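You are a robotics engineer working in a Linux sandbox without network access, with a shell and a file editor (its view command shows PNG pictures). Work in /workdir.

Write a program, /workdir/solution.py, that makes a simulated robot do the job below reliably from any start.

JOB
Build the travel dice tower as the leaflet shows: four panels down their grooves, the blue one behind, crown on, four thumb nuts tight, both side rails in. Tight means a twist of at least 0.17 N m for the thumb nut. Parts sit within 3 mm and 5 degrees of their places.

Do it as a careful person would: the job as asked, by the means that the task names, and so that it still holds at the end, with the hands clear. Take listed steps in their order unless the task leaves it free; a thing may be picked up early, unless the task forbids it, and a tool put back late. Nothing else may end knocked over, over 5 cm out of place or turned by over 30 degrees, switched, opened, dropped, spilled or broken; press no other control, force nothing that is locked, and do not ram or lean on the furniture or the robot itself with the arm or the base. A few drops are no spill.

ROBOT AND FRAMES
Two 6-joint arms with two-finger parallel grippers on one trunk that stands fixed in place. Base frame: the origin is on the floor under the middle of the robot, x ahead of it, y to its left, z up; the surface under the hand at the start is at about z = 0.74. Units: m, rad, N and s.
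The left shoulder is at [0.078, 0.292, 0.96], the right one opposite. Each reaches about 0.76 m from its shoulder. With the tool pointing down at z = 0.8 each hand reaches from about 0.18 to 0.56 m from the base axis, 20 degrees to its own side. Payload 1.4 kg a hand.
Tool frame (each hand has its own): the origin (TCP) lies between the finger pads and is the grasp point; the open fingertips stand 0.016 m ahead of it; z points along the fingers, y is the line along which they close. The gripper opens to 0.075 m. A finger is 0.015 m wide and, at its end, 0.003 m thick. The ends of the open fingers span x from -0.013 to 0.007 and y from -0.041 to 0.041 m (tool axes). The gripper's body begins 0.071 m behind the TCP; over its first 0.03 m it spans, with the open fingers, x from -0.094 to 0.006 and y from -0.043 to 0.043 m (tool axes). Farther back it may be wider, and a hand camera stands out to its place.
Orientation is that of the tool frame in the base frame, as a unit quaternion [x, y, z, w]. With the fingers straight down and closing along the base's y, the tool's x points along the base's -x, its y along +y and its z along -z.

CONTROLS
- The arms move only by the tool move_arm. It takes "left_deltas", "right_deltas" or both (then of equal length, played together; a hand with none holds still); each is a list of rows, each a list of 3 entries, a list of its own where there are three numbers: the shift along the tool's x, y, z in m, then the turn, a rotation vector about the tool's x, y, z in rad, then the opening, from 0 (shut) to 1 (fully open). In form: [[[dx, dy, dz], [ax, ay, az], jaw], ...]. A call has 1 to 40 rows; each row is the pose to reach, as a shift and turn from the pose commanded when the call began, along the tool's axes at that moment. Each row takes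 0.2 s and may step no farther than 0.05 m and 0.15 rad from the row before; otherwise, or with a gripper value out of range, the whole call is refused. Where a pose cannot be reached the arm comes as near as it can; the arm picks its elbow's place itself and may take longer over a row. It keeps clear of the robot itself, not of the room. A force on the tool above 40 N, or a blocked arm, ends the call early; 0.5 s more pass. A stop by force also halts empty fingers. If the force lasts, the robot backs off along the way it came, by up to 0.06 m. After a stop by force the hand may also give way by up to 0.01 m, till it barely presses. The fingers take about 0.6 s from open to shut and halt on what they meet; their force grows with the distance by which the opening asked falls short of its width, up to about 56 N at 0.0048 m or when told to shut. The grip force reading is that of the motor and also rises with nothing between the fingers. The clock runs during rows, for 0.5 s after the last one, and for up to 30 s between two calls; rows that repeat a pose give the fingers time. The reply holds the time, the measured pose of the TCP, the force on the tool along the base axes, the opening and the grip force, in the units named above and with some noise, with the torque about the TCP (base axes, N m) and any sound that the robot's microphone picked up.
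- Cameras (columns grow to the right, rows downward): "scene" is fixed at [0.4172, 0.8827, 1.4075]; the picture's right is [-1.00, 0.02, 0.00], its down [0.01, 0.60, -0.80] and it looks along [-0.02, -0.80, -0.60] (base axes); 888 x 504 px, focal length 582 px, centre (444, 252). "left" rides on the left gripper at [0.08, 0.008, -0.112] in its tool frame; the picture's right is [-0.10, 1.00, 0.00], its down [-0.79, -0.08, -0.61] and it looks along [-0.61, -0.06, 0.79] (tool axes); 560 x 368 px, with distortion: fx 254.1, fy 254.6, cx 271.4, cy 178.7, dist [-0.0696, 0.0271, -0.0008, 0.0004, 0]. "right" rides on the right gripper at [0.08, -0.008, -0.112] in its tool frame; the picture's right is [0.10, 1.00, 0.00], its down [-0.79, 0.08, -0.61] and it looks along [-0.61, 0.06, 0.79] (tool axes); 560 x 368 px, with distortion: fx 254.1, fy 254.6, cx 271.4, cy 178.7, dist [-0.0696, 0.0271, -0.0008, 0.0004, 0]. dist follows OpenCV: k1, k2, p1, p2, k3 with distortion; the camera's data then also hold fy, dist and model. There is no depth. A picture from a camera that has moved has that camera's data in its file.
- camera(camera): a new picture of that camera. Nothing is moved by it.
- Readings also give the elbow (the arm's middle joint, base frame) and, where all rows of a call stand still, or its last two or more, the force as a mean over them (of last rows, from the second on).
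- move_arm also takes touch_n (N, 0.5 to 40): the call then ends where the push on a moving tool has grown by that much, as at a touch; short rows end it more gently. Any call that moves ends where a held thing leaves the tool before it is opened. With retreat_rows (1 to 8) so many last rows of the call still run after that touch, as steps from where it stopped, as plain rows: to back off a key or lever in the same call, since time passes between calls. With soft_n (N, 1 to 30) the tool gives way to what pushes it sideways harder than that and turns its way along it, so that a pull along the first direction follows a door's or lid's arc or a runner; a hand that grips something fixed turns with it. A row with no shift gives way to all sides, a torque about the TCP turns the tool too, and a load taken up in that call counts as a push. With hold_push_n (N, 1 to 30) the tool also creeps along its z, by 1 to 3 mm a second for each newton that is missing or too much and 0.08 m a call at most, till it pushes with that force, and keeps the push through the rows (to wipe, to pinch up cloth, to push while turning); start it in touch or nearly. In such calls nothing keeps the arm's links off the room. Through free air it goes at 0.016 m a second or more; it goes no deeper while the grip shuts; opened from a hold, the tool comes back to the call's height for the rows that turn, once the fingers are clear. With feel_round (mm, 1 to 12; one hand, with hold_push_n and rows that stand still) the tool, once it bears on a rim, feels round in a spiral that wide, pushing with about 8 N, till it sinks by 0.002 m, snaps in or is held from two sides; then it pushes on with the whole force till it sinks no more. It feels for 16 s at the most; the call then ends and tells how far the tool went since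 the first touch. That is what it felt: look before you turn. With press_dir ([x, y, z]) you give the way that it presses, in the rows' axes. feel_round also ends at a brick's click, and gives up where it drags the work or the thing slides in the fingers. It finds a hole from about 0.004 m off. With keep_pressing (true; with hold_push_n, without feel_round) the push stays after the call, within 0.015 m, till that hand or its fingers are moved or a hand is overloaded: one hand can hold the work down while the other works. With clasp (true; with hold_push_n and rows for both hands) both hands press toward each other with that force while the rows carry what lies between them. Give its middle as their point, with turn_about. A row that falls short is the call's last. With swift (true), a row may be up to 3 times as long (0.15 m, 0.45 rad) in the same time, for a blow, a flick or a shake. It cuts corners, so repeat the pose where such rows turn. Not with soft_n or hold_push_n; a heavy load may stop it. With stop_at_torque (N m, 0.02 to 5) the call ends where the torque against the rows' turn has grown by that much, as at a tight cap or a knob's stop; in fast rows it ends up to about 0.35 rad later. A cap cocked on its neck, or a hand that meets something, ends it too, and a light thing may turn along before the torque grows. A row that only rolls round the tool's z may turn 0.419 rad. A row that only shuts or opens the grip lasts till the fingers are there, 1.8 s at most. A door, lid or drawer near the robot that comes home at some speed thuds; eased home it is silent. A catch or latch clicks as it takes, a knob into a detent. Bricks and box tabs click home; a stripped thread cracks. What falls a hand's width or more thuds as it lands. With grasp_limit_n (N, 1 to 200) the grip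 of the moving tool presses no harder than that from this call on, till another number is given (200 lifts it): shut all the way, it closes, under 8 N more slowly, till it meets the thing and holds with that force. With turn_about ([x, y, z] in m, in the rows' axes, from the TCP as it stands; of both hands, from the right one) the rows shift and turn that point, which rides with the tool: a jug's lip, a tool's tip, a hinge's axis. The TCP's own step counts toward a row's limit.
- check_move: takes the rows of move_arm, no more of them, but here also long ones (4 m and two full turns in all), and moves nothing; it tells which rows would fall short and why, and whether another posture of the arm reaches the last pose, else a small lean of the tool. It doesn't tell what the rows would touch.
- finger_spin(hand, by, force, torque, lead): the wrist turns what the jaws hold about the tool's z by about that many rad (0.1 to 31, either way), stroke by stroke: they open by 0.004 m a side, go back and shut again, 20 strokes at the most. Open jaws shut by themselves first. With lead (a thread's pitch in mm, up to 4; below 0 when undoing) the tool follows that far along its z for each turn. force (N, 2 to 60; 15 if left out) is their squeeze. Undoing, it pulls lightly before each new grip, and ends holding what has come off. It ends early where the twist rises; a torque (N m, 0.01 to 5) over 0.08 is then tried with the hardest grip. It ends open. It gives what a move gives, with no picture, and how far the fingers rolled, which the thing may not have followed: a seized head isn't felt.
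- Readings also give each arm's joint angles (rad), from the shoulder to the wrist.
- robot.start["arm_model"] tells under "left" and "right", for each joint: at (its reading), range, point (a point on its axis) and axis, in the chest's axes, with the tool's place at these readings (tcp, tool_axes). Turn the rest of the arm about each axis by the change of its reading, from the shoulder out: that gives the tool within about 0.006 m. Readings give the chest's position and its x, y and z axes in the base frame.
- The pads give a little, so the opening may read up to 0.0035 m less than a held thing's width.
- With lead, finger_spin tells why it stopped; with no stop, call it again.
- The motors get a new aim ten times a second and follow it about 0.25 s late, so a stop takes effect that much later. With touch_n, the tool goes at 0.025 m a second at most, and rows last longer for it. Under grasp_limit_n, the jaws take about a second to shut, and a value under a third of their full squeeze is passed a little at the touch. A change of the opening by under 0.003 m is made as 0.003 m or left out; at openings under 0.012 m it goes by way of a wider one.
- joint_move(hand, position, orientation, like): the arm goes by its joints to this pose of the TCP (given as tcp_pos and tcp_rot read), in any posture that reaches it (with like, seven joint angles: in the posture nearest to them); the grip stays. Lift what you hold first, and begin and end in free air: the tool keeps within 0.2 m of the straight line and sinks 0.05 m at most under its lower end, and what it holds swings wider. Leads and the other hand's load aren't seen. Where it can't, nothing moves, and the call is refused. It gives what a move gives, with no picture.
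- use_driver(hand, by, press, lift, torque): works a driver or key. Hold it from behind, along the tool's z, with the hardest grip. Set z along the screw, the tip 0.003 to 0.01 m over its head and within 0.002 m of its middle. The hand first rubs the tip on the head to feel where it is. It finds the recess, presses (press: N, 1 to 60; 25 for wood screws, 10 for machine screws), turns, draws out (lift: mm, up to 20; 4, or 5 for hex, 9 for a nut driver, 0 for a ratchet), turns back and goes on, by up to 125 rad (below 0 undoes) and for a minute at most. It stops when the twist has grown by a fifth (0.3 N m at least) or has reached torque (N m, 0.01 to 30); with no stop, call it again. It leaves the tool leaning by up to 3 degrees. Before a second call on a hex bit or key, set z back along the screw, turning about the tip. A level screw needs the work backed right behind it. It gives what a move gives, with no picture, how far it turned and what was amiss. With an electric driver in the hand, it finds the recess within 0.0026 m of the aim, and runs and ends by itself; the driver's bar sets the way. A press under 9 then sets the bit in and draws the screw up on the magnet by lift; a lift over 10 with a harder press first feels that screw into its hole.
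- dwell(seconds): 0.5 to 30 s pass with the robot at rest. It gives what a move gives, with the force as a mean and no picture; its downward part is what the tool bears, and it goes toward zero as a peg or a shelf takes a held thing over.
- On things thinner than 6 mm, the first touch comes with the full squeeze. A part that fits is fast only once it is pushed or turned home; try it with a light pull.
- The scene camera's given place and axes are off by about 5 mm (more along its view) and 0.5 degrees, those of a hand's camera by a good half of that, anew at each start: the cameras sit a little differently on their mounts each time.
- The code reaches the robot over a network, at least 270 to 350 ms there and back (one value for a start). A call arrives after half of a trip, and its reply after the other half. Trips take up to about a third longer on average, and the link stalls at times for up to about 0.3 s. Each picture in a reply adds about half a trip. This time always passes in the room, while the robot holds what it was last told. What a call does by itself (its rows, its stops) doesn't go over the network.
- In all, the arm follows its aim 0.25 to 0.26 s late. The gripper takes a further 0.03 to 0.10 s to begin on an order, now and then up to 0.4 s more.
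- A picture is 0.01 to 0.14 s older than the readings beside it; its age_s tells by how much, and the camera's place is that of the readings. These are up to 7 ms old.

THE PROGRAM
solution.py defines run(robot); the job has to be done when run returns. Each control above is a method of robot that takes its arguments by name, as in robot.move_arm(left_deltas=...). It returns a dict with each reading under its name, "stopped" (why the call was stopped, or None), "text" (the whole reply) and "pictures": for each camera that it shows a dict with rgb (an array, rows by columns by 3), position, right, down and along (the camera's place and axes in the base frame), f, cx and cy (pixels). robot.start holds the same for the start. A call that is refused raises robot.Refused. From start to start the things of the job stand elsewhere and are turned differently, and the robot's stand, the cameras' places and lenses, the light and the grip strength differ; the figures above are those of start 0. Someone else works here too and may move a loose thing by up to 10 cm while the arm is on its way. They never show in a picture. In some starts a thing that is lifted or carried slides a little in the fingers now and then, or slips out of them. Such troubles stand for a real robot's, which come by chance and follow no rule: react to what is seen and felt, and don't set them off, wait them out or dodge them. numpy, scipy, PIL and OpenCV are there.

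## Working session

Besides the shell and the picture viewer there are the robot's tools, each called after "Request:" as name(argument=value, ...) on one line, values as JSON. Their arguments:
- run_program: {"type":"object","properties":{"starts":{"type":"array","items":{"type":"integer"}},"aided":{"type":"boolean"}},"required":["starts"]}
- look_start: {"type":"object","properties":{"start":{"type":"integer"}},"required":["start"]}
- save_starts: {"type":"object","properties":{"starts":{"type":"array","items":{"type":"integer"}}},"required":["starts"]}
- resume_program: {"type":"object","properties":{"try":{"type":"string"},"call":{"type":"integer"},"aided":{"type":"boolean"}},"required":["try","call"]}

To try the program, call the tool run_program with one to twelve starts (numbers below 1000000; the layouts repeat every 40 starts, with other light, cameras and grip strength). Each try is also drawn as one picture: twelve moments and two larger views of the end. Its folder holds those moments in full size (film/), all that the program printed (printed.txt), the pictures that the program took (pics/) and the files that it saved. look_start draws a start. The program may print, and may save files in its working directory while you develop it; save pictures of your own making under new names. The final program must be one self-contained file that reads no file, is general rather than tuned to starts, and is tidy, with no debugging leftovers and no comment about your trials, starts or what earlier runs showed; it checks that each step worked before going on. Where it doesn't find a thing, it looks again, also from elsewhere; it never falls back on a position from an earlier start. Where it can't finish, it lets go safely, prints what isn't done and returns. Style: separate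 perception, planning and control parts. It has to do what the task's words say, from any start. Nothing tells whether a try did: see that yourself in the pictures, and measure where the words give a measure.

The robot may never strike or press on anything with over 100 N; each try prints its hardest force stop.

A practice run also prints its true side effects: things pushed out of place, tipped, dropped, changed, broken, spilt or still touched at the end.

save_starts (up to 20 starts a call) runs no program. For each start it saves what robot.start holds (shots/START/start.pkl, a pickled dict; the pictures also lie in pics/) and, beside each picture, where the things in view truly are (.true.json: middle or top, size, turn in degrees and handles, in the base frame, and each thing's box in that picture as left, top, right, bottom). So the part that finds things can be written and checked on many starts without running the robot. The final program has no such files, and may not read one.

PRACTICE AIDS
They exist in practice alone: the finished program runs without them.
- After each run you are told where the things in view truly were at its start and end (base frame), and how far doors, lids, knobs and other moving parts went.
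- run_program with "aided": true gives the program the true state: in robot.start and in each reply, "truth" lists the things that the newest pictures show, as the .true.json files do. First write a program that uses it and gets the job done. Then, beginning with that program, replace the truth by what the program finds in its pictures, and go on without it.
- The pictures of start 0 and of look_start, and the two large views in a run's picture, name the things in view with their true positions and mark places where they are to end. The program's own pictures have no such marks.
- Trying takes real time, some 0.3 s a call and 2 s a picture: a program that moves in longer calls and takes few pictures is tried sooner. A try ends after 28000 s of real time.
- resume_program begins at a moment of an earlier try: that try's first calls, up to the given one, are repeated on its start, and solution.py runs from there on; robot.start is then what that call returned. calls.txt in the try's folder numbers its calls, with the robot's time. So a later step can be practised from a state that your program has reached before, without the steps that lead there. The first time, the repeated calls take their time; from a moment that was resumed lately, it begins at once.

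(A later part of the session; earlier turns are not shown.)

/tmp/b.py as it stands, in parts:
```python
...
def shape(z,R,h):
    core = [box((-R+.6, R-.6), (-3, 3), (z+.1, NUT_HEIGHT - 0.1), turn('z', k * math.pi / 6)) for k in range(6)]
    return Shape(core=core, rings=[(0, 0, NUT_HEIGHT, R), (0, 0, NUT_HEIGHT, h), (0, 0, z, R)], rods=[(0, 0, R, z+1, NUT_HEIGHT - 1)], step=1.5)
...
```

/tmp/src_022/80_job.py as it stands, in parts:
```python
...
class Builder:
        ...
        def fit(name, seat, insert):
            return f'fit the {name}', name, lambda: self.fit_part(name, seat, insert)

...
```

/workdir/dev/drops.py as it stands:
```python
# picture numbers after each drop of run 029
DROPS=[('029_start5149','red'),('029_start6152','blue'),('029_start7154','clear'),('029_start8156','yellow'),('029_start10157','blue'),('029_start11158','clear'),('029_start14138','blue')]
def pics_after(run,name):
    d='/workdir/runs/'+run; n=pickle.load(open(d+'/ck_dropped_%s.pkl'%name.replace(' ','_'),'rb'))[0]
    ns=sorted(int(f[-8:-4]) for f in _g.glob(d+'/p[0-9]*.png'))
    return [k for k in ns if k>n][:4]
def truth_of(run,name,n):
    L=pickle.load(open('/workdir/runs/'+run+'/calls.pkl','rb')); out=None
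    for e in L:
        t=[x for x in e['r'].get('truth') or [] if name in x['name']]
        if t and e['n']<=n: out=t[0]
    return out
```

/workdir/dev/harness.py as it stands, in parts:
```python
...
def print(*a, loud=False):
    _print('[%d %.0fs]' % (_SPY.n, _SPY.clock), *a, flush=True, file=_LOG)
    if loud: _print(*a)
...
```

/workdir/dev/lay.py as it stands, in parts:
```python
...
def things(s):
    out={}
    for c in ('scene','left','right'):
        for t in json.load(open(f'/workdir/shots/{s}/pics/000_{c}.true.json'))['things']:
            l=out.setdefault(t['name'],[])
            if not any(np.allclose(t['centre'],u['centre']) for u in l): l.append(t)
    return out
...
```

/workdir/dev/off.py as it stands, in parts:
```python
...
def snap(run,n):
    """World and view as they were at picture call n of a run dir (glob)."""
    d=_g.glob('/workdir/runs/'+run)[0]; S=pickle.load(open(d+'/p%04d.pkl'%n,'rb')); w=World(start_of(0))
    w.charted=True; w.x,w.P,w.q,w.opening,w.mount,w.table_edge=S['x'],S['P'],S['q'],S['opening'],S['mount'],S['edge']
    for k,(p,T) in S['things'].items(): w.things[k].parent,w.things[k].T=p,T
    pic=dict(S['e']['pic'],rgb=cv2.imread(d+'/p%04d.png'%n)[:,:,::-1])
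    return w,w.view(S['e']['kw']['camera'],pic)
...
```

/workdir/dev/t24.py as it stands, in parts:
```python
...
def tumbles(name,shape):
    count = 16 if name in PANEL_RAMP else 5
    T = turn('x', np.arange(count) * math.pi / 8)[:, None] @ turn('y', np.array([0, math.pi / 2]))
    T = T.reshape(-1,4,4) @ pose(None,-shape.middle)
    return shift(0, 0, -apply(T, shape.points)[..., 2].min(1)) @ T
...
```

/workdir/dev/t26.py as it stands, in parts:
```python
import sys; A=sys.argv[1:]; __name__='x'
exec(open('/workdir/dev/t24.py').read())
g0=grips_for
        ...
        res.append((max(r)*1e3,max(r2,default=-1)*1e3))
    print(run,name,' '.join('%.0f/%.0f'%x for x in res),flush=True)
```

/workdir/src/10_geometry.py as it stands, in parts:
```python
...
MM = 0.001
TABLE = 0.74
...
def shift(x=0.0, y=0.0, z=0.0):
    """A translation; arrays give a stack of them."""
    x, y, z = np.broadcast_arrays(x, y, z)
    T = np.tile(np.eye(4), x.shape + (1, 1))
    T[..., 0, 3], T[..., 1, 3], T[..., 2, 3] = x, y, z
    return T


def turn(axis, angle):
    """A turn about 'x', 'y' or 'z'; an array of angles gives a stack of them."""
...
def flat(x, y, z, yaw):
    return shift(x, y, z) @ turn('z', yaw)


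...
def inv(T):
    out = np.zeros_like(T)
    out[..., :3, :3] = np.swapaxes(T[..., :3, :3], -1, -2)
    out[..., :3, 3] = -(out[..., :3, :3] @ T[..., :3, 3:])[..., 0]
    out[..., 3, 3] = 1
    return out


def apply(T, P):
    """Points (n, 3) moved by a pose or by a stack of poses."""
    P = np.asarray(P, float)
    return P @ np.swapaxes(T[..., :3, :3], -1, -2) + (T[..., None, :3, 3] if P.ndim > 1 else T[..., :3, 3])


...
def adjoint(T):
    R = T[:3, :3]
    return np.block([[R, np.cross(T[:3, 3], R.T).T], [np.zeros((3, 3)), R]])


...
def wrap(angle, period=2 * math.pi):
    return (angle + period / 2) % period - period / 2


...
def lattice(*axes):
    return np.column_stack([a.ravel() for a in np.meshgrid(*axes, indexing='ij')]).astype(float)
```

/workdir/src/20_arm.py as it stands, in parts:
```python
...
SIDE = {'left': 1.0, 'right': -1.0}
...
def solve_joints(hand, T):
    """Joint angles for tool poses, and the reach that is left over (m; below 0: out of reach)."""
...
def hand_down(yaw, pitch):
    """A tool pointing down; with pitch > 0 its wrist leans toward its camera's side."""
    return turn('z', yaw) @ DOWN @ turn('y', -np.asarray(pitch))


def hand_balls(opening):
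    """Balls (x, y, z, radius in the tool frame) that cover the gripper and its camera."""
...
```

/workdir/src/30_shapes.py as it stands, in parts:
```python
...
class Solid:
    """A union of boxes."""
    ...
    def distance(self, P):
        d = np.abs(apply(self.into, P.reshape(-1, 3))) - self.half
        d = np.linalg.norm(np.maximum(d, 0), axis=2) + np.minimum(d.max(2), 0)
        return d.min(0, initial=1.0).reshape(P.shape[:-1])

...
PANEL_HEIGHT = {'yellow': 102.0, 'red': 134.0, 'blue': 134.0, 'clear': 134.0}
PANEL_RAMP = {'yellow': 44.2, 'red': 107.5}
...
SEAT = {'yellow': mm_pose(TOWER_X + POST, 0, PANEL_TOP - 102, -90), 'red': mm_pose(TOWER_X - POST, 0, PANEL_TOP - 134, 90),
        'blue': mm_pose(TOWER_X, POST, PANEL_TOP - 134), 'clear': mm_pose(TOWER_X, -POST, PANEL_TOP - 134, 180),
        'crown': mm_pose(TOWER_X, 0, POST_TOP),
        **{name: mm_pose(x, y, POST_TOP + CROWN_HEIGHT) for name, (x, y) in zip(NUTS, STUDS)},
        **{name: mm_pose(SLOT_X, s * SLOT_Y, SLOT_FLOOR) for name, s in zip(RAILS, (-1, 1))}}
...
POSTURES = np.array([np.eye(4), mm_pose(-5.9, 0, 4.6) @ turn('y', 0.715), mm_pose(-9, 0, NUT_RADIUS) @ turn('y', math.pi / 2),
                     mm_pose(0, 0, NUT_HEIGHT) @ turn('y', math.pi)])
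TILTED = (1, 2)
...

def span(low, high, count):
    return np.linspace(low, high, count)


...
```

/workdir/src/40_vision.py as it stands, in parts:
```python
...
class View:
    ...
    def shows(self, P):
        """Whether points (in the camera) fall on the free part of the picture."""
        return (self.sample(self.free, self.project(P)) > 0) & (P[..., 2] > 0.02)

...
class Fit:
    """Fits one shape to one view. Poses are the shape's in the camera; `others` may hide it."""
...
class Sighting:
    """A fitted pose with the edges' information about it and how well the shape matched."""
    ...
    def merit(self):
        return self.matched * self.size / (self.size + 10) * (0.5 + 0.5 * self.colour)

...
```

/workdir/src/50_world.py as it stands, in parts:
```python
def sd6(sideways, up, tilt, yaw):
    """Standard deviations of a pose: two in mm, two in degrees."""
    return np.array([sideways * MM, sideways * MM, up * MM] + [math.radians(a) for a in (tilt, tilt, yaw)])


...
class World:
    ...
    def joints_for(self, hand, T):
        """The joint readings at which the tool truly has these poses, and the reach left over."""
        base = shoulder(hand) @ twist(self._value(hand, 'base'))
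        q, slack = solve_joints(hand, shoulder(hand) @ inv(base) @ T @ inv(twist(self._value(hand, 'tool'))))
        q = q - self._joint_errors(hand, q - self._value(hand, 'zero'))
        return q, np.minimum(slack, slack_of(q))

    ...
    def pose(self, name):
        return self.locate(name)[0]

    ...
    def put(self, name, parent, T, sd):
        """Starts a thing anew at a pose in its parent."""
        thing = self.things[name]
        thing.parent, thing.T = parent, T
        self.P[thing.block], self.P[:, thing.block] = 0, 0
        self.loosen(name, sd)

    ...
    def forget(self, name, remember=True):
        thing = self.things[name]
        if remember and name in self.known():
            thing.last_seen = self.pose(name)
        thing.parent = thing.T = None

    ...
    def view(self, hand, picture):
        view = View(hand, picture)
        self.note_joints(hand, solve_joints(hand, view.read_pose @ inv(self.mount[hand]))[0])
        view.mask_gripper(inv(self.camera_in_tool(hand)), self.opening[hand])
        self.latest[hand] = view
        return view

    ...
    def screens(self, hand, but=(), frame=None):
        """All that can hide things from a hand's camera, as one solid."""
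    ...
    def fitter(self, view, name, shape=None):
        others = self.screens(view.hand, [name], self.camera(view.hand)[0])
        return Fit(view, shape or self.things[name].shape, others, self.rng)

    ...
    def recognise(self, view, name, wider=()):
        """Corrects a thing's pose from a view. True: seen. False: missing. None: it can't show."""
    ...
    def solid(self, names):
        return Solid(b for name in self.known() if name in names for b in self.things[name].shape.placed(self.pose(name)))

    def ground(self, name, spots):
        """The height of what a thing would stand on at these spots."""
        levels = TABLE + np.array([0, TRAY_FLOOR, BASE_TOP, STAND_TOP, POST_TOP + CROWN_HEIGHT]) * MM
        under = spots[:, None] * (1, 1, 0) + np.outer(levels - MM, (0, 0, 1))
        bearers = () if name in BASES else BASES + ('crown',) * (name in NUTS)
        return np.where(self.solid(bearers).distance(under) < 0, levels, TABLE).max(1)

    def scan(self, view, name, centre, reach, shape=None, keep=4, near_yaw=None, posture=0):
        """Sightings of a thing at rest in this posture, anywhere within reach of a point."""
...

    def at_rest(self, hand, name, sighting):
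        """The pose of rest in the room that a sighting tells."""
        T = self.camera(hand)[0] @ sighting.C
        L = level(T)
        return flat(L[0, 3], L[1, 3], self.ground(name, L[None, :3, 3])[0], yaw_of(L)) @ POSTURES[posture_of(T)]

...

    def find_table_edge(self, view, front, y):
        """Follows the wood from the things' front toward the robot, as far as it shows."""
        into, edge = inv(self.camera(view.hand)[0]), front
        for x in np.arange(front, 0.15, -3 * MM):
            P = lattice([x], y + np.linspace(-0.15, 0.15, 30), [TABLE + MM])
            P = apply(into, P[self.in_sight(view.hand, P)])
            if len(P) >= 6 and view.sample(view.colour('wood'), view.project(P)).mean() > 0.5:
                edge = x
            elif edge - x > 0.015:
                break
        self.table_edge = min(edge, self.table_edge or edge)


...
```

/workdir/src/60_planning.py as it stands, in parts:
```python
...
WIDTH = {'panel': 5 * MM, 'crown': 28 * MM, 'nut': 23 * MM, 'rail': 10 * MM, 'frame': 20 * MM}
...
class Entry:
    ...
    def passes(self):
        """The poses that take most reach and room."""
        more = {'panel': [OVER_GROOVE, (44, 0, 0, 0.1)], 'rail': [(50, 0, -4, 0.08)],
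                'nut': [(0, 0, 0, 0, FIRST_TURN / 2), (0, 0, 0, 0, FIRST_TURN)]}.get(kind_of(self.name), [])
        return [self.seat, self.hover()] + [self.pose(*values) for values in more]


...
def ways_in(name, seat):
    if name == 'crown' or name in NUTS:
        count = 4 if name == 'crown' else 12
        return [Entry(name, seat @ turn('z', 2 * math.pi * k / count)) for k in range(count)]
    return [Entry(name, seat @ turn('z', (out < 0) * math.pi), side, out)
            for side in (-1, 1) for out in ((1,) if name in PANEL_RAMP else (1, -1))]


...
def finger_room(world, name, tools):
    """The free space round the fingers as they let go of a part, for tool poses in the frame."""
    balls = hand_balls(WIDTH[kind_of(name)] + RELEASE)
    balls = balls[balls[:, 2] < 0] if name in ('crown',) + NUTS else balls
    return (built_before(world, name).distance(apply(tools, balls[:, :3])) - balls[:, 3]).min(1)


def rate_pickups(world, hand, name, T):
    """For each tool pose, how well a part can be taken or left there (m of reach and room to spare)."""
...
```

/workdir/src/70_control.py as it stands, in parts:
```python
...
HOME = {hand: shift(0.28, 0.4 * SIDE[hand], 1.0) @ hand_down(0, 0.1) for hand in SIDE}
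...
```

```bash
cd /workdir; cat > dev/t27.py <<'E'
import sys; A=sys.argv[1:]; __name__='x'
exec(open('/workdir/dev/t24.py').read())
def rim_grips(name, shape):
    top = PANEL_HEIGHT[name] - 7
    rim = np.vstack([lattice(span(-32, 32, 5), [0], [7, top]), lattice([-32, 32], [0], span(7, top, 7)[1:-1])]) * MM
    G = (shift(*rim.T)[:, None] @ hand_down(*lattice([0, math.pi], np.arange(32) * math.pi / 16).T)).reshape(-1, 4, 4)
    balls = hand_balls(WIDTH['panel'] + 10 * MM)
    free = (shape.distance(apply(G, balls[:, :3])) - balls[:, 3]).min(1) > 2 * MM
    return G[free & (shape.distance(apply(G, (0, 0, -0.035))) > 0) & (shape.distance(apply(G, (-0.003, 0, 0.008))) < 0)]
rng=np.random.default_rng(1)
for run,name in [DROPS[int(k)] for k in A]:
    ns=pics_after(run,name); w,v=snap(run,ns[-1]); sh=w.things[name].shape
    for h in SIDE: w.q[h]=solve_joints(h,HOME[h])[0]
    FL=pose(None,sh.middle)@turn('y',math.pi)@pose(None,-sh.middle)
    L=tumbles(name,sh)[1]; st=w.pose('stand'); fr=w.pose('frame'); res=[]; G=rim_grips(name,sh); w.forget(name); fit={}
    for h in SIDE:
        best=np.full(len(G),-1.)
        for way in ways_in(name,SEAT[name]):
            P=np.array([way.pose(39.5,0,-30)]+way.passes()[1:])
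            room=np.min([finger_room(w,name,T@G) for T in P],0)-MM
            r=np.min([rate_pickups(w,h,name,fr@T@G) for T in P[:1]],0)
            best=np.maximum(best,np.minimum(np.minimum(w.joints_for(h,fr@P[:,None]@G)[1].min(0),8*room),r))
        fit[h]=best; ok=best>.005; print(h,len(G),ok.sum(),'pitch',np.unique(np.round(np.degrees(np.arctan2(G[ok,0,2],-G[ok,2,2])))), 'z',np.unique(np.round(1e3*G[ok,2,3])))
    while len(res)<16:
        u=rng.random(); p=st[:2,3]*u+fr[:2,3]*(1-u)+rng.normal(0,.08,2)+[0.03,0]; T=flat(*p,TABLE,rng.uniform(0,6.3))@L
        if w.solid(w.things).distance(apply(T,sh.points)).min()<0.003 or apply(T,sh.points)[:,0].min()<w.table_edge: continue
        r=[];r2=[]
        for F in [np.eye(4)]+[FL]*(name not in PANEL_RAMP):
            for h in SIDE:
                take=rate_pickups(w,h,name,T@F@G); r.append(np.minimum(take,fit[h]).max()); r2.append(take.max())
        res.append((max(r)*1e3,max(r2)*1e3))
    print(run,name,' '.join('%.0f/%.0f'%x for x in res),flush=True)
E
(python dev/t27.py 0 1 > /tmp/a.txt & python dev/t27.py 3 4 6 > /tmp/b.txt; wait); cat /tmp/a.txt /tmp/b.txt
```

```text
left 480 29 pitch [11. 23. 34. 45. 56. 68. 79.] z [ 67. 127.]
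right 480 0 pitch [] z []
029_start5149 red 98/113 -48/36 -5/71 -13/57 -13/75 13/76 -8/74 -16/131 -7/68 32/107 -21/45 -4/92 75/108 10/47 -0/67 -13/78
left 604 110 pitch [-90. -79. -68. -56. -45. -34. -23. -11.  11.  23.  34.  45.  56.  68.  79.  90.] z [ 47.  67.  87. 107. 127.]
right 604 80 pitch [-90. -79. -68. -56. -45. -34.  34.  45.  56.  68.  79.  90.] z [ 47.  67.  87. 107. 127.]
029_start6152 blue 32/53 -18/-0 -19/-1 -0/8 67/107 5/89 5/58 -6/41 5/100 5/63 13/146 38/51 91/111 20/47 5/35 8/59
left 454 37 pitch [-90. -79. -68. -56. -45. -34. -23. -11.] z [66. 80. 95.]
right 454 46 pitch [-90. -79. -68. -56. -45. -34. -23. -11.] z [51. 66. 80. 95.]
029_start8156 yellow -26/121 -129/-3 -48/18 -48/36 -10/22 -46/40 -68/-11 -68/69 -112/111 -114/132 -54/12 -30/-2 -46/86 -114/-1 -47/101 -24/16
left 604 118 pitch [-79. -68. -56. -45. -34. -23. -11.  11.  23.  34.  45.  56.  68.  79.] z [ 47.  67.  87. 107. 127.]
right 604 104 pitch [-90. -79. -68. -56. -45. -34. -23.  23.  34.  45.  56.  68.  79.  90.] z [ 47.  67.  87. 107. 127.]
029_start10157 blue 12/76 48/76 5/22 4/63 6/105 46/80 12/159 12/31 12/109 -0/20 63/83 -0/-0 12/125 41/58 57/73 21/142
left 604 84 pitch [-79. -68. -56. -45. -34. -23. -11.  11.  23.  34.  45.  56.  68.  79.] z [ 47.  67.  87. 107. 127.]
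right 604 110 pitch [-90. -79. -68. -56. -45. -34. -23. -11.  11.  23.  34.  45.  56.  68.  79.  90.] z [ 47.  67.  87. 107. 127.]
029_start14138 blue -10/15 80/87 10/47 13/76 81/85 8/141 -0/101 54/134 83/83 66/80 -0/110 -5/-1 30/96 23/38 -4/30 1/124
```

```bash
cd /workdir; grep -h "seated" runs/028*/log.txt runs/026*/log.txt runs/025*/log.txt | awk '{print $(NF-1)}' | sort -g | awk '{a[NR]=$1} END{print NR; for(i=1;i<=12;i++) printf "%.1f ",a[i]; print ""; for(i=NR-12;i<=NR;i++) printf "%.1f ",a[i]}'; cat src/10_geometry.py | sed -n 1,40p; grep -n "posture" src/*.py
```

```text
214
0.0 0.0 0.0 0.0 0.0 0.0 0.0 0.0 0.0 0.0 0.0 0.0 
6.0 6.0 6.0 6.1 6.1 6.2 6.2 6.3 6.3 6.3 6.3 6.4 7.2 """Builds the travel dice tower with two soft arms and their hand cameras.

Geometry    poses, the arms' kinematics and the shapes of the parts
Perception  fits those shapes to pictures and learns the arms' errors from them
Planning    chooses the frame's place, grips, view points and free paths
Control     moves the arms
The job     the leaflet's steps, each checked before the next
"""
import functools
import itertools
import math

import cv2
import numpy as np
from scipy.sparse.csgraph import dijkstra
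from scipy.spatial.transform import Rotation

# ======================================================================
# Geometry
# ======================================================================

MM = 0.001
TABLE = 0.74


def rot(v):
    return cv2.Rodrigues(np.asarray(v, float))[0]


def rotvec(R):
    v = np.array([R[2, 1] - R[1, 2], R[0, 2] - R[2, 0], R[1, 0] - R[0, 1]]) / 2
    sine, cosine = np.linalg.norm(v), (np.trace(R) - 1) / 2
    if cosine < -0.99:
        return cv2.Rodrigues(np.ascontiguousarray(R))[0].ravel()
    return v * (math.atan2(sine, cosine) / sine if sine > 1e-9 else 1.0)


def pose(R=None, p=(0, 0, 0)):
    T = np.eye(4)
    if R is not None:
src/30_shapes.py:126:def posture_of(T):
src/30_shapes.py:132:    return T @ inv(POSTURES[posture_of(T)])
src/50_world.py:297:    def scan(self, view, name, centre, reach, shape=None, keep=4, near_yaw=None, posture=0):
src/50_world.py:298:        """Sightings of a thing at rest in this posture, anywhere within reach of a point."""
src/50_world.py:300:        shape, period, lean = fit.shape, 2 * math.pi if posture in TILTED else self.things[name].period, POSTURES[posture]
src/50_world.py:337:        return flat(L[0, 3], L[1, 3], self.ground(name, L[None, :3, 3])[0], yaw_of(L)) @ POSTURES[posture_of(T)]
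src/50_world.py:346:        return [(self.at_rest(view.hand, name, seen), seen.evidence()) for posture in range(len(POSTURES))
src/50_world.py:347:                for seen in self.scan(view, name, middle, 0.02, keep=5 if posture in TILTED else 2, posture=posture)]
src/50_world.py:356:        found = [seen for posture in range(len(POSTURES) if may_have_fallen else 1) if missing
src/50_world.py:357:                 for seen in self.scan(view, missing[0], centre, reach, keep=4 + 2 * len(names), posture=posture)]
src/60_planning.py:353:    takes = level(T) @ shift(0, 0, MM) @ nut_grip(*lattice(yaws[::6 if posture_of(T) in TILTED else 1], pitches).T)
src/80_job.py:565:        print('postures', T is not None and posture_of(T), weight, rival, len(views))
src/80_job.py:575:        while posture_of(world.pose(name)):
```

```bash
cd /workdir; python - <<'E'
import re,glob,collections
D=collections.defaultdict(list)
for f in glob.glob('runs/028*/log.txt'):
    t=None
    for l in open(f):
        if '=====' in l: t=l.split('the ')[-1].split()[0]
        if 'seated' in l: p=l.split(); D[t].append((round(float(p[-2]),1)))
for k,v in D.items(): print(k,sorted(v))
E
grep -h seated runs/028_start48/log.txt | tail -3
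```

```text
yellow [-0.3, -0.3, -0.2, -0.0, 0.1, 0.1, 0.2, 1.3]
red [-0.1, 0.5, 0.5, 1.6, 1.7, 1.8, 1.9, 1.9]
blue [-0.5, -0.4, -0.4, -0.3, 0.1, 0.7, 2.1]
clear [-0.3, -0.2, -0.1, 0.0, -0.0, 0.3, 1.1]
crown [-1.4, -0.6, -0.6, 0.0, 0.1, 0.5, 0.6]
nut [5.4, 5.6, 5.7, 5.7, 5.7, 5.8, 5.8, 5.8, 5.8, 5.9, 5.9, 5.9, 5.9, 6.0, 6.0, 6.0, 6.0, 6.0, 6.1, 6.1, 6.2, 6.2, 6.3, 6.3, 6.3, 6.3, 6.4, 7.2]
rail [-5.0, -4.9, -0.5, -0.4, -0.4, -0.2, -0.2, -0.2, 0.1, 0.1, 0.2, 0.3, 1.1, 1.2, 1.5]
[614 1538s] seated [ 0.0008 -0.0021 -0.0049  0.0016  0.     -0.0049] -4.86238630222889 0.0011385473160326516
[617 1538s] seated [ 0.001  -0.0021 -0.005   0.0014  0.0005 -0.005 ] -5.011665633079045 0.0009758094452852421
[642 1600s] seated [-0.0002  0.0001 -0.0002  0.0076  0.0102  0.0032] 0.25566599496581327 0.0007583552931436788
```

```bash
cd /workdir; python - <<'E'
from dev.ed import *
# ---- shapes
sub(30,'''def span(low, high, count):''','''def leanings(name, shape):
    """Poses in which a panel, a rail or the crown may have come down: on any edge, at any slant."""
    slants = np.arange(16 if name in PANEL_RAMP else 5) * math.pi / 8
    return grounded(shape, (turn('x', slants)[:, None] @ turn('y', np.array([0, math.pi / 2]))).reshape(-1, 4, 4))


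def grounded(shape, turns):
    """A shape's poses when it is turned so, with its middle over the origin and its lowest point at its height."""
    T = turns @ pose(None, -shape.middle)
    return shift(0, 0, -apply(T, shape.points)[..., 2].min(1)) @ T


def end_for_end(shape):
    """The turn that changes a plain part's head for its foot."""
    return pose(None, shape.middle) @ turn('y', math.pi) @ pose(None, -shape.middle)


def span(low, high, count):''')
# ---- world
cut(50,'    def scan(self','    def at_rest(','''    def scan(self, view, name, centre, reach, shape=None, keep=4, near_yaw=None, lean=POSTURES[0], propped=False):
        """Sightings of a thing within reach of a point, at rest in the pose `lean`; `propped`: only roughly so."""
        fit = self.fitter(view, name, shape)
        shape, period = fit.shape, self.things[name].period if abs(lean[2, 2]) > 0.99 else 2 * math.pi
        camera, J_camera = self.camera(view.hand)
        step = np.clip(shape.radius / 8, 5 * MM, 14 * MM)
        offsets = np.arange(-reach, reach + 1e-9, step)
        spots = lattice(centre[0] + offsets, centre[1] + offsets, [TABLE])
        spots[:, 2] = self.ground(name, spots)
        body = apply(lean, np.vstack([shape.middle, (shape.corners + shape.middle) / 2]))
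        spots = spots[view.shows(apply(inv(camera), spots[:, None] + body)).mean(1) > 0.3]
        spots = spots[self.screens(view.hand, [name]).distance(spots + body[0]) > 0.5 * shape.extent.min()]
        if not len(spots):
            return []
        places, scores = [], []
        for yaw in np.linspace(0, period, max(1, int(period * shape.radius / step / 1.3)), endpoint=False):
            if near_yaw is not None and abs(wrap(yaw - near_yaw, period)) > 1.2:
                continue
            typical = inv(camera) @ flat(*spots.mean(0), yaw) @ lean
            scores.append(Fit(view, shape, Solid([]), self.rng).scores(
                typical, inv(camera) @ flat(*spots.T, yaw) @ lean, 2.5 if step < 9 * MM else 4, 70))
            places.append(np.column_stack([spots, np.full(len(spots), yaw)]))
        places, scores, found = np.vstack(places), np.concatenate(scores), []
        sd = sd6(0.7 * step / MM, *((10, 7) if propped else (0.5, 0.2)), math.degrees(0.7 * step / shape.radius))
        pivot = pose(None, body[0] * propped)
        for _ in range(keep):
            place = places[scores.argmax()]
            scores[(np.linalg.norm(places[:, :2] - place[:2], axis=1) < max(3 * step, 0.025))
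                   & (np.abs(wrap(places[:, 3] - place[3], period or 1)) < 0.35)] = -1
            T, about = flat(*place), adjoint(inv(lean) @ pivot)
            J = (adjoint(inv(T @ pivot)) @ J_camera) * np.array([0, 0, 1, 1, 1, 0])[:, None]
            cov = about @ (J @ self.P @ J.T + np.diag(sd ** 2)) @ about.T
            seen = fit.best(inv(camera) @ T @ lean, cov)
            if seen and seen.merit() > 0.3:
                found.append(max(seen, fit.best(seen.C, 0.2 * cov) or seen, key=Sighting.merit))
        return sorted(found, key=Sighting.merit, reverse=True)

''')
sub(50,'''for posture in range(len(POSTURES))
                for seen in self.scan(view, name, middle, 0.02, keep=5 if posture in TILTED else 2, posture=posture)]''','''for posture, lean in enumerate(POSTURES)
                for seen in self.scan(view, name, middle, 0.02, keep=5 if posture in TILTED else 2, lean=lean)]''')
sub(50,'''for posture in range(len(POSTURES) if may_have_fallen else 1) if missing
                 for seen in self.scan(view, missing[0], centre, reach, keep=4 + 2 * len(names), posture=posture)]''','''for lean in (POSTURES if may_have_fallen else POSTURES[:1]) if missing
                 for seen in self.scan(view, missing[0], centre, reach, keep=4 + 2 * len(names), lean=lean)]''')
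sub(50,'''    def find_table_edge(''','''    def spot_fallen(self, view, name, centre):
        """Takes the best sighting of a part that may lie or lean in any way as its first; False if there is none."""
        shape, camera, taken = self.things[name].shape, self.camera(view.hand)[0], self.solid(self.things)
        found = [seen for lean in leanings(name, shape)
                 for seen in self.scan(view, name, centre, 0.14, keep=1 + (name not in PANEL_RAMP), lean=lean, propped=True)]
        for seen in sorted(found, key=Sighting.evidence, reverse=True):
            T = camera @ seen.C
            P = apply(T, shape.points)
            if seen.merit() > 0.55 and P[:, 2].min() > TABLE - 0.012 and (taken.distance(P) < -4 * MM).mean() < 0.25:
                upside_down = T[2, 2] < 0 and name not in PANEL_RAMP
                self.put(name, None, T @ end_for_end(shape) if upside_down else T, sd6(3, 3, 2, 2))
                self.hang_on_camera(view.hand, name)
                return self.recognise(view, name)
        return False

    def find_table_edge(''')
sub(50,'''                self.put(name, None, T @ end_for_end(shape) if upside_down else T, sd6(3, 3, 2, 2))
                self.hang_on_camera(view.hand, name)
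''','''                self.put(name, None, T @ end_for_end(shape) if upside_down else T, sd6(8, 8, 5, 5))
''')
E
sed -n 40,128p src/10_geometry.py
```

```text
    if R is not None:
        T[:3, :3] = R
    T[:3, 3] = p
    return T


def shift(x=0.0, y=0.0, z=0.0):
    """A translation; arrays give a stack of them."""
    x, y, z = np.broadcast_arrays(x, y, z)
    T = np.tile(np.eye(4), x.shape + (1, 1))
    T[..., 0, 3], T[..., 1, 3], T[..., 2, 3] = x, y, z
    return T


def turn(axis, angle):
    """A turn about 'x', 'y' or 'z'; an array of angles gives a stack of them."""
    i, j = {'x': (1, 2), 'y': (2, 0), 'z': (0, 1)}[axis]
    T = np.tile(np.eye(4), np.shape(angle) + (1, 1))
    T[..., i, i] = T[..., j, j] = np.cos(angle)
    T[..., j, i] = np.sin(angle)
    T[..., i, j] = -np.sin(angle)
    return T


def flat(x, y, z, yaw):
    return shift(x, y, z) @ turn('z', yaw)


def yaw_of(T):
    return math.atan2(T[1, 0], T[0, 0])


def inv(T):
    out = np.zeros_like(T)
    out[..., :3, :3] = np.swapaxes(T[..., :3, :3], -1, -2)
    out[..., :3, 3] = -(out[..., :3, :3] @ T[..., :3, 3:])[..., 0]
    out[..., 3, 3] = 1
    return out


def apply(T, P):
    """Points (n, 3) moved by a pose or by a stack of poses."""
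    P = np.asarray(P, float)
    return P @ np.swapaxes(T[..., :3, :3], -1, -2) + (T[..., None, :3, 3] if P.ndim > 1 else T[..., :3, 3])


def twist(x):
    return pose(rot(x[3:]), x[:3])


def untwist(T):
    return np.r_[T[:3, 3], rotvec(T[:3, :3])]


def adjoint(T):
    R = T[:3, :3]
    return np.block([[R, np.cross(T[:3, 3], R.T).T], [np.zeros((3, 3)), R]])


def apart(A, B):
    """Distance and angle between two poses."""
    d = untwist(inv(A) @ B)
    return np.linalg.norm(d[:3]), np.linalg.norm(d[3:])


def between(A, B, count):
    """Poses on the straight way from A (left out) to B."""
    d = untwist(inv(A) @ B)
    return [A @ twist(d * k / count) for k in range(1, count + 1)]


def through(poses, step, angle):
    """Poses along straight ways from the first of these to the last, no farther apart than told."""
    way = []
    for A, B in zip(poses, poses[1:]):
        way += between(A, B, max(1, math.ceil(np.max(apart(A, B) / np.array([step, angle])))))
    return way


def wrap(angle, period=2 * math.pi):
    return (angle + period / 2) % period - period / 2


def ramp(x, low, high):
    return np.clip((x - low) / (high - low), 0, 1)


def lattice(*axes):
    return np.column_stack([a.ravel() for a in np.meshgrid(*axes, indexing='ij')]).astype(float)
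```

```bash
cd /workdir; grep -n "" runs/028_start48/log.txt | sed -n '/fit the rail 1/,/fit the rail 2/p' | cut -d: -f2- | grep -v scan | cut -c1-170 | head -40; echo; for s in 41 46 50; do sed -n '/fit the rail 1/,/fit the rail 2/p' runs/028_start$s/log.txt | tail -9 | grep rail| cut -c1-140; done
```

```text
[589 1492s] ===== fit the rail 1
[591 1498s]   see r tray True (0.57 n333 c1.0 s2) moved 0.0 0.0 0.3s
[591 1498s]   see r rail 1 True (0.56 n152 c1.0 s42) moved 3.0 0.3 0.2s
[596 1508s] gripped rail 1 0.009 [ 0.0001  0.0019  0.001  -0.0037 -0.0052  0.0053]
[598 1510s]   see r rail 1 True (0.65 n86 c1.0 s9) moved 3.5 0.6 0.2s
[600 1517s] # 600 move_arm ['heard: thud', 'stopped in row 6 (right hand): the held thing left the tool; the commanded pose is now the measured one']
[600 1517s] fit the rail 1: the right arm stopped: stopped in row 6 (right hand): the held thing left the tool; the commanded pose is now the measured one
[607 1530s]   see r crown True (0.68 n318 c1.0 s5) moved 0.4 0.1 0.3s
[607 1530s]   see r frame True (0.60 n942 c1.0 s1) moved 0.1 0.0 0.2s
[609 1534s]   see r tray True (0.77 n660 c1.0 s3) moved 0.0 0.0 0.4s
[611 1538s]   see r crown True (0.59 n54 c1.0 s1) moved 0.1 0.0 0.4s
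[611 1538s]   see r frame True (0.65 n666 c1.0 s12) moved 0.5 0.0 0.4s
[611 1538s]   see r rail 1 True (0.71 n109 c1.0 s14) moved 7.8 0.3 0.1s
[612 1538s]   see l crown True (0.70 n70 c1.0 s0) moved 0.0 0.0 0.2s
[612 1538s]   see l frame True (0.84 n294 c1.0 s1) moved 0.0 0.0 0.3s
[613 1538s]   see r crown True (0.54 n52 c1.0 s1) moved 0.0 0.0 0.3s
[613 1538s]   see r frame True (0.63 n695 c1.0 s8) moved 0.1 0.0 0.1s
[613 1538s]   see r rail 1 True (0.71 n109 c1.0 s1) moved 0.3 0.0 0.0s
[614 1538s]   see r crown True (0.60 n50 c1.0 s1) moved 0.0 0.0 0.3s
[614 1538s]   see r frame True (0.60 n697 c1.0 s2) moved 0.0 0.0 0.1s
[614 1538s]   see r rail 1 True (0.68 n109 c1.0 s1) moved 0.1 0.0 0.0s
[614 1538s] seated [ 0.0008 -0.0021 -0.0049  0.0016  0.     -0.0049] -4.86238630222889 0.0011385473160326516
[615 1538s]   see l crown True (0.72 n70 c1.0 s0) moved 0.0 0.0 0.0s
[615 1538s]   see l frame True (0.85 n293 c1.0 s1) moved 0.0 0.0 0.1s
[616 1538s]   see r crown True (0.56 n51 c1.0 s0) moved 0.0 0.0 0.2s
[616 1538s]   see r frame True (0.63 n692 c1.0 s3) moved 0.0 0.0 0.1s
[616 1538s]   see r rail 1 True (0.69 n109 c1.0 s1) moved 0.1 0.0 0.0s
[617 1538s]   see r crown True (0.69 n52 c1.0 s1) moved 0.0 0.0 0.3s
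[617 1538s]   see r frame True (0.61 n687 c1.0 s2) moved 0.0 0.0 0.1s
[617 1538s]   see r rail 1 True (0.72 n109 c1.0 s4) moved 0.2 0.0 0.0s
[617 1538s] seated [ 0.001  -0.0021 -0.005   0.0014  0.0005 -0.005 ] -5.011665633079045 0.0009758094452852421
[617 1538s] ===== fit the rail 2

[573 1357s]   see l rail 1 True (0.77 n43 c1.0 s2) moved 1.5 0.2 0.1s
[574 1357s]   see r rail 1 True (0.87 n78 c1.0 s2) moved 2.1 0.1 0.1s
[576 1367s]   see r rail 1 True (0.88 n159 c1.0 s1) moved 0.5 0.1 0.2s
[576 1367s] ===== fit the rail 2
[595 1410s]   see l rail 1 True (0.66 n56 c1.0 s3) moved 2.1 0.3 0.1s
[596 1410s]   see r rail 1 True (0.76 n88 c1.0 s11) moved 3.0 0.4 0.1s
[598 1420s]   see r rail 1 True (0.73 n152 c1.0 s7) moved 2.1 0.4 0.1s
[598 1420s] ===== fit the rail 2
[667 1584s]   see l rail 1 True (0.54 n53 c1.0 s2) moved 1.2 1.0 0.1s
[668 1584s]   see r rail 1 True (0.86 n87 c1.0 s1) moved 0.9 0.2 0.2s
[668 1584s] ===== fit the rail 2
```

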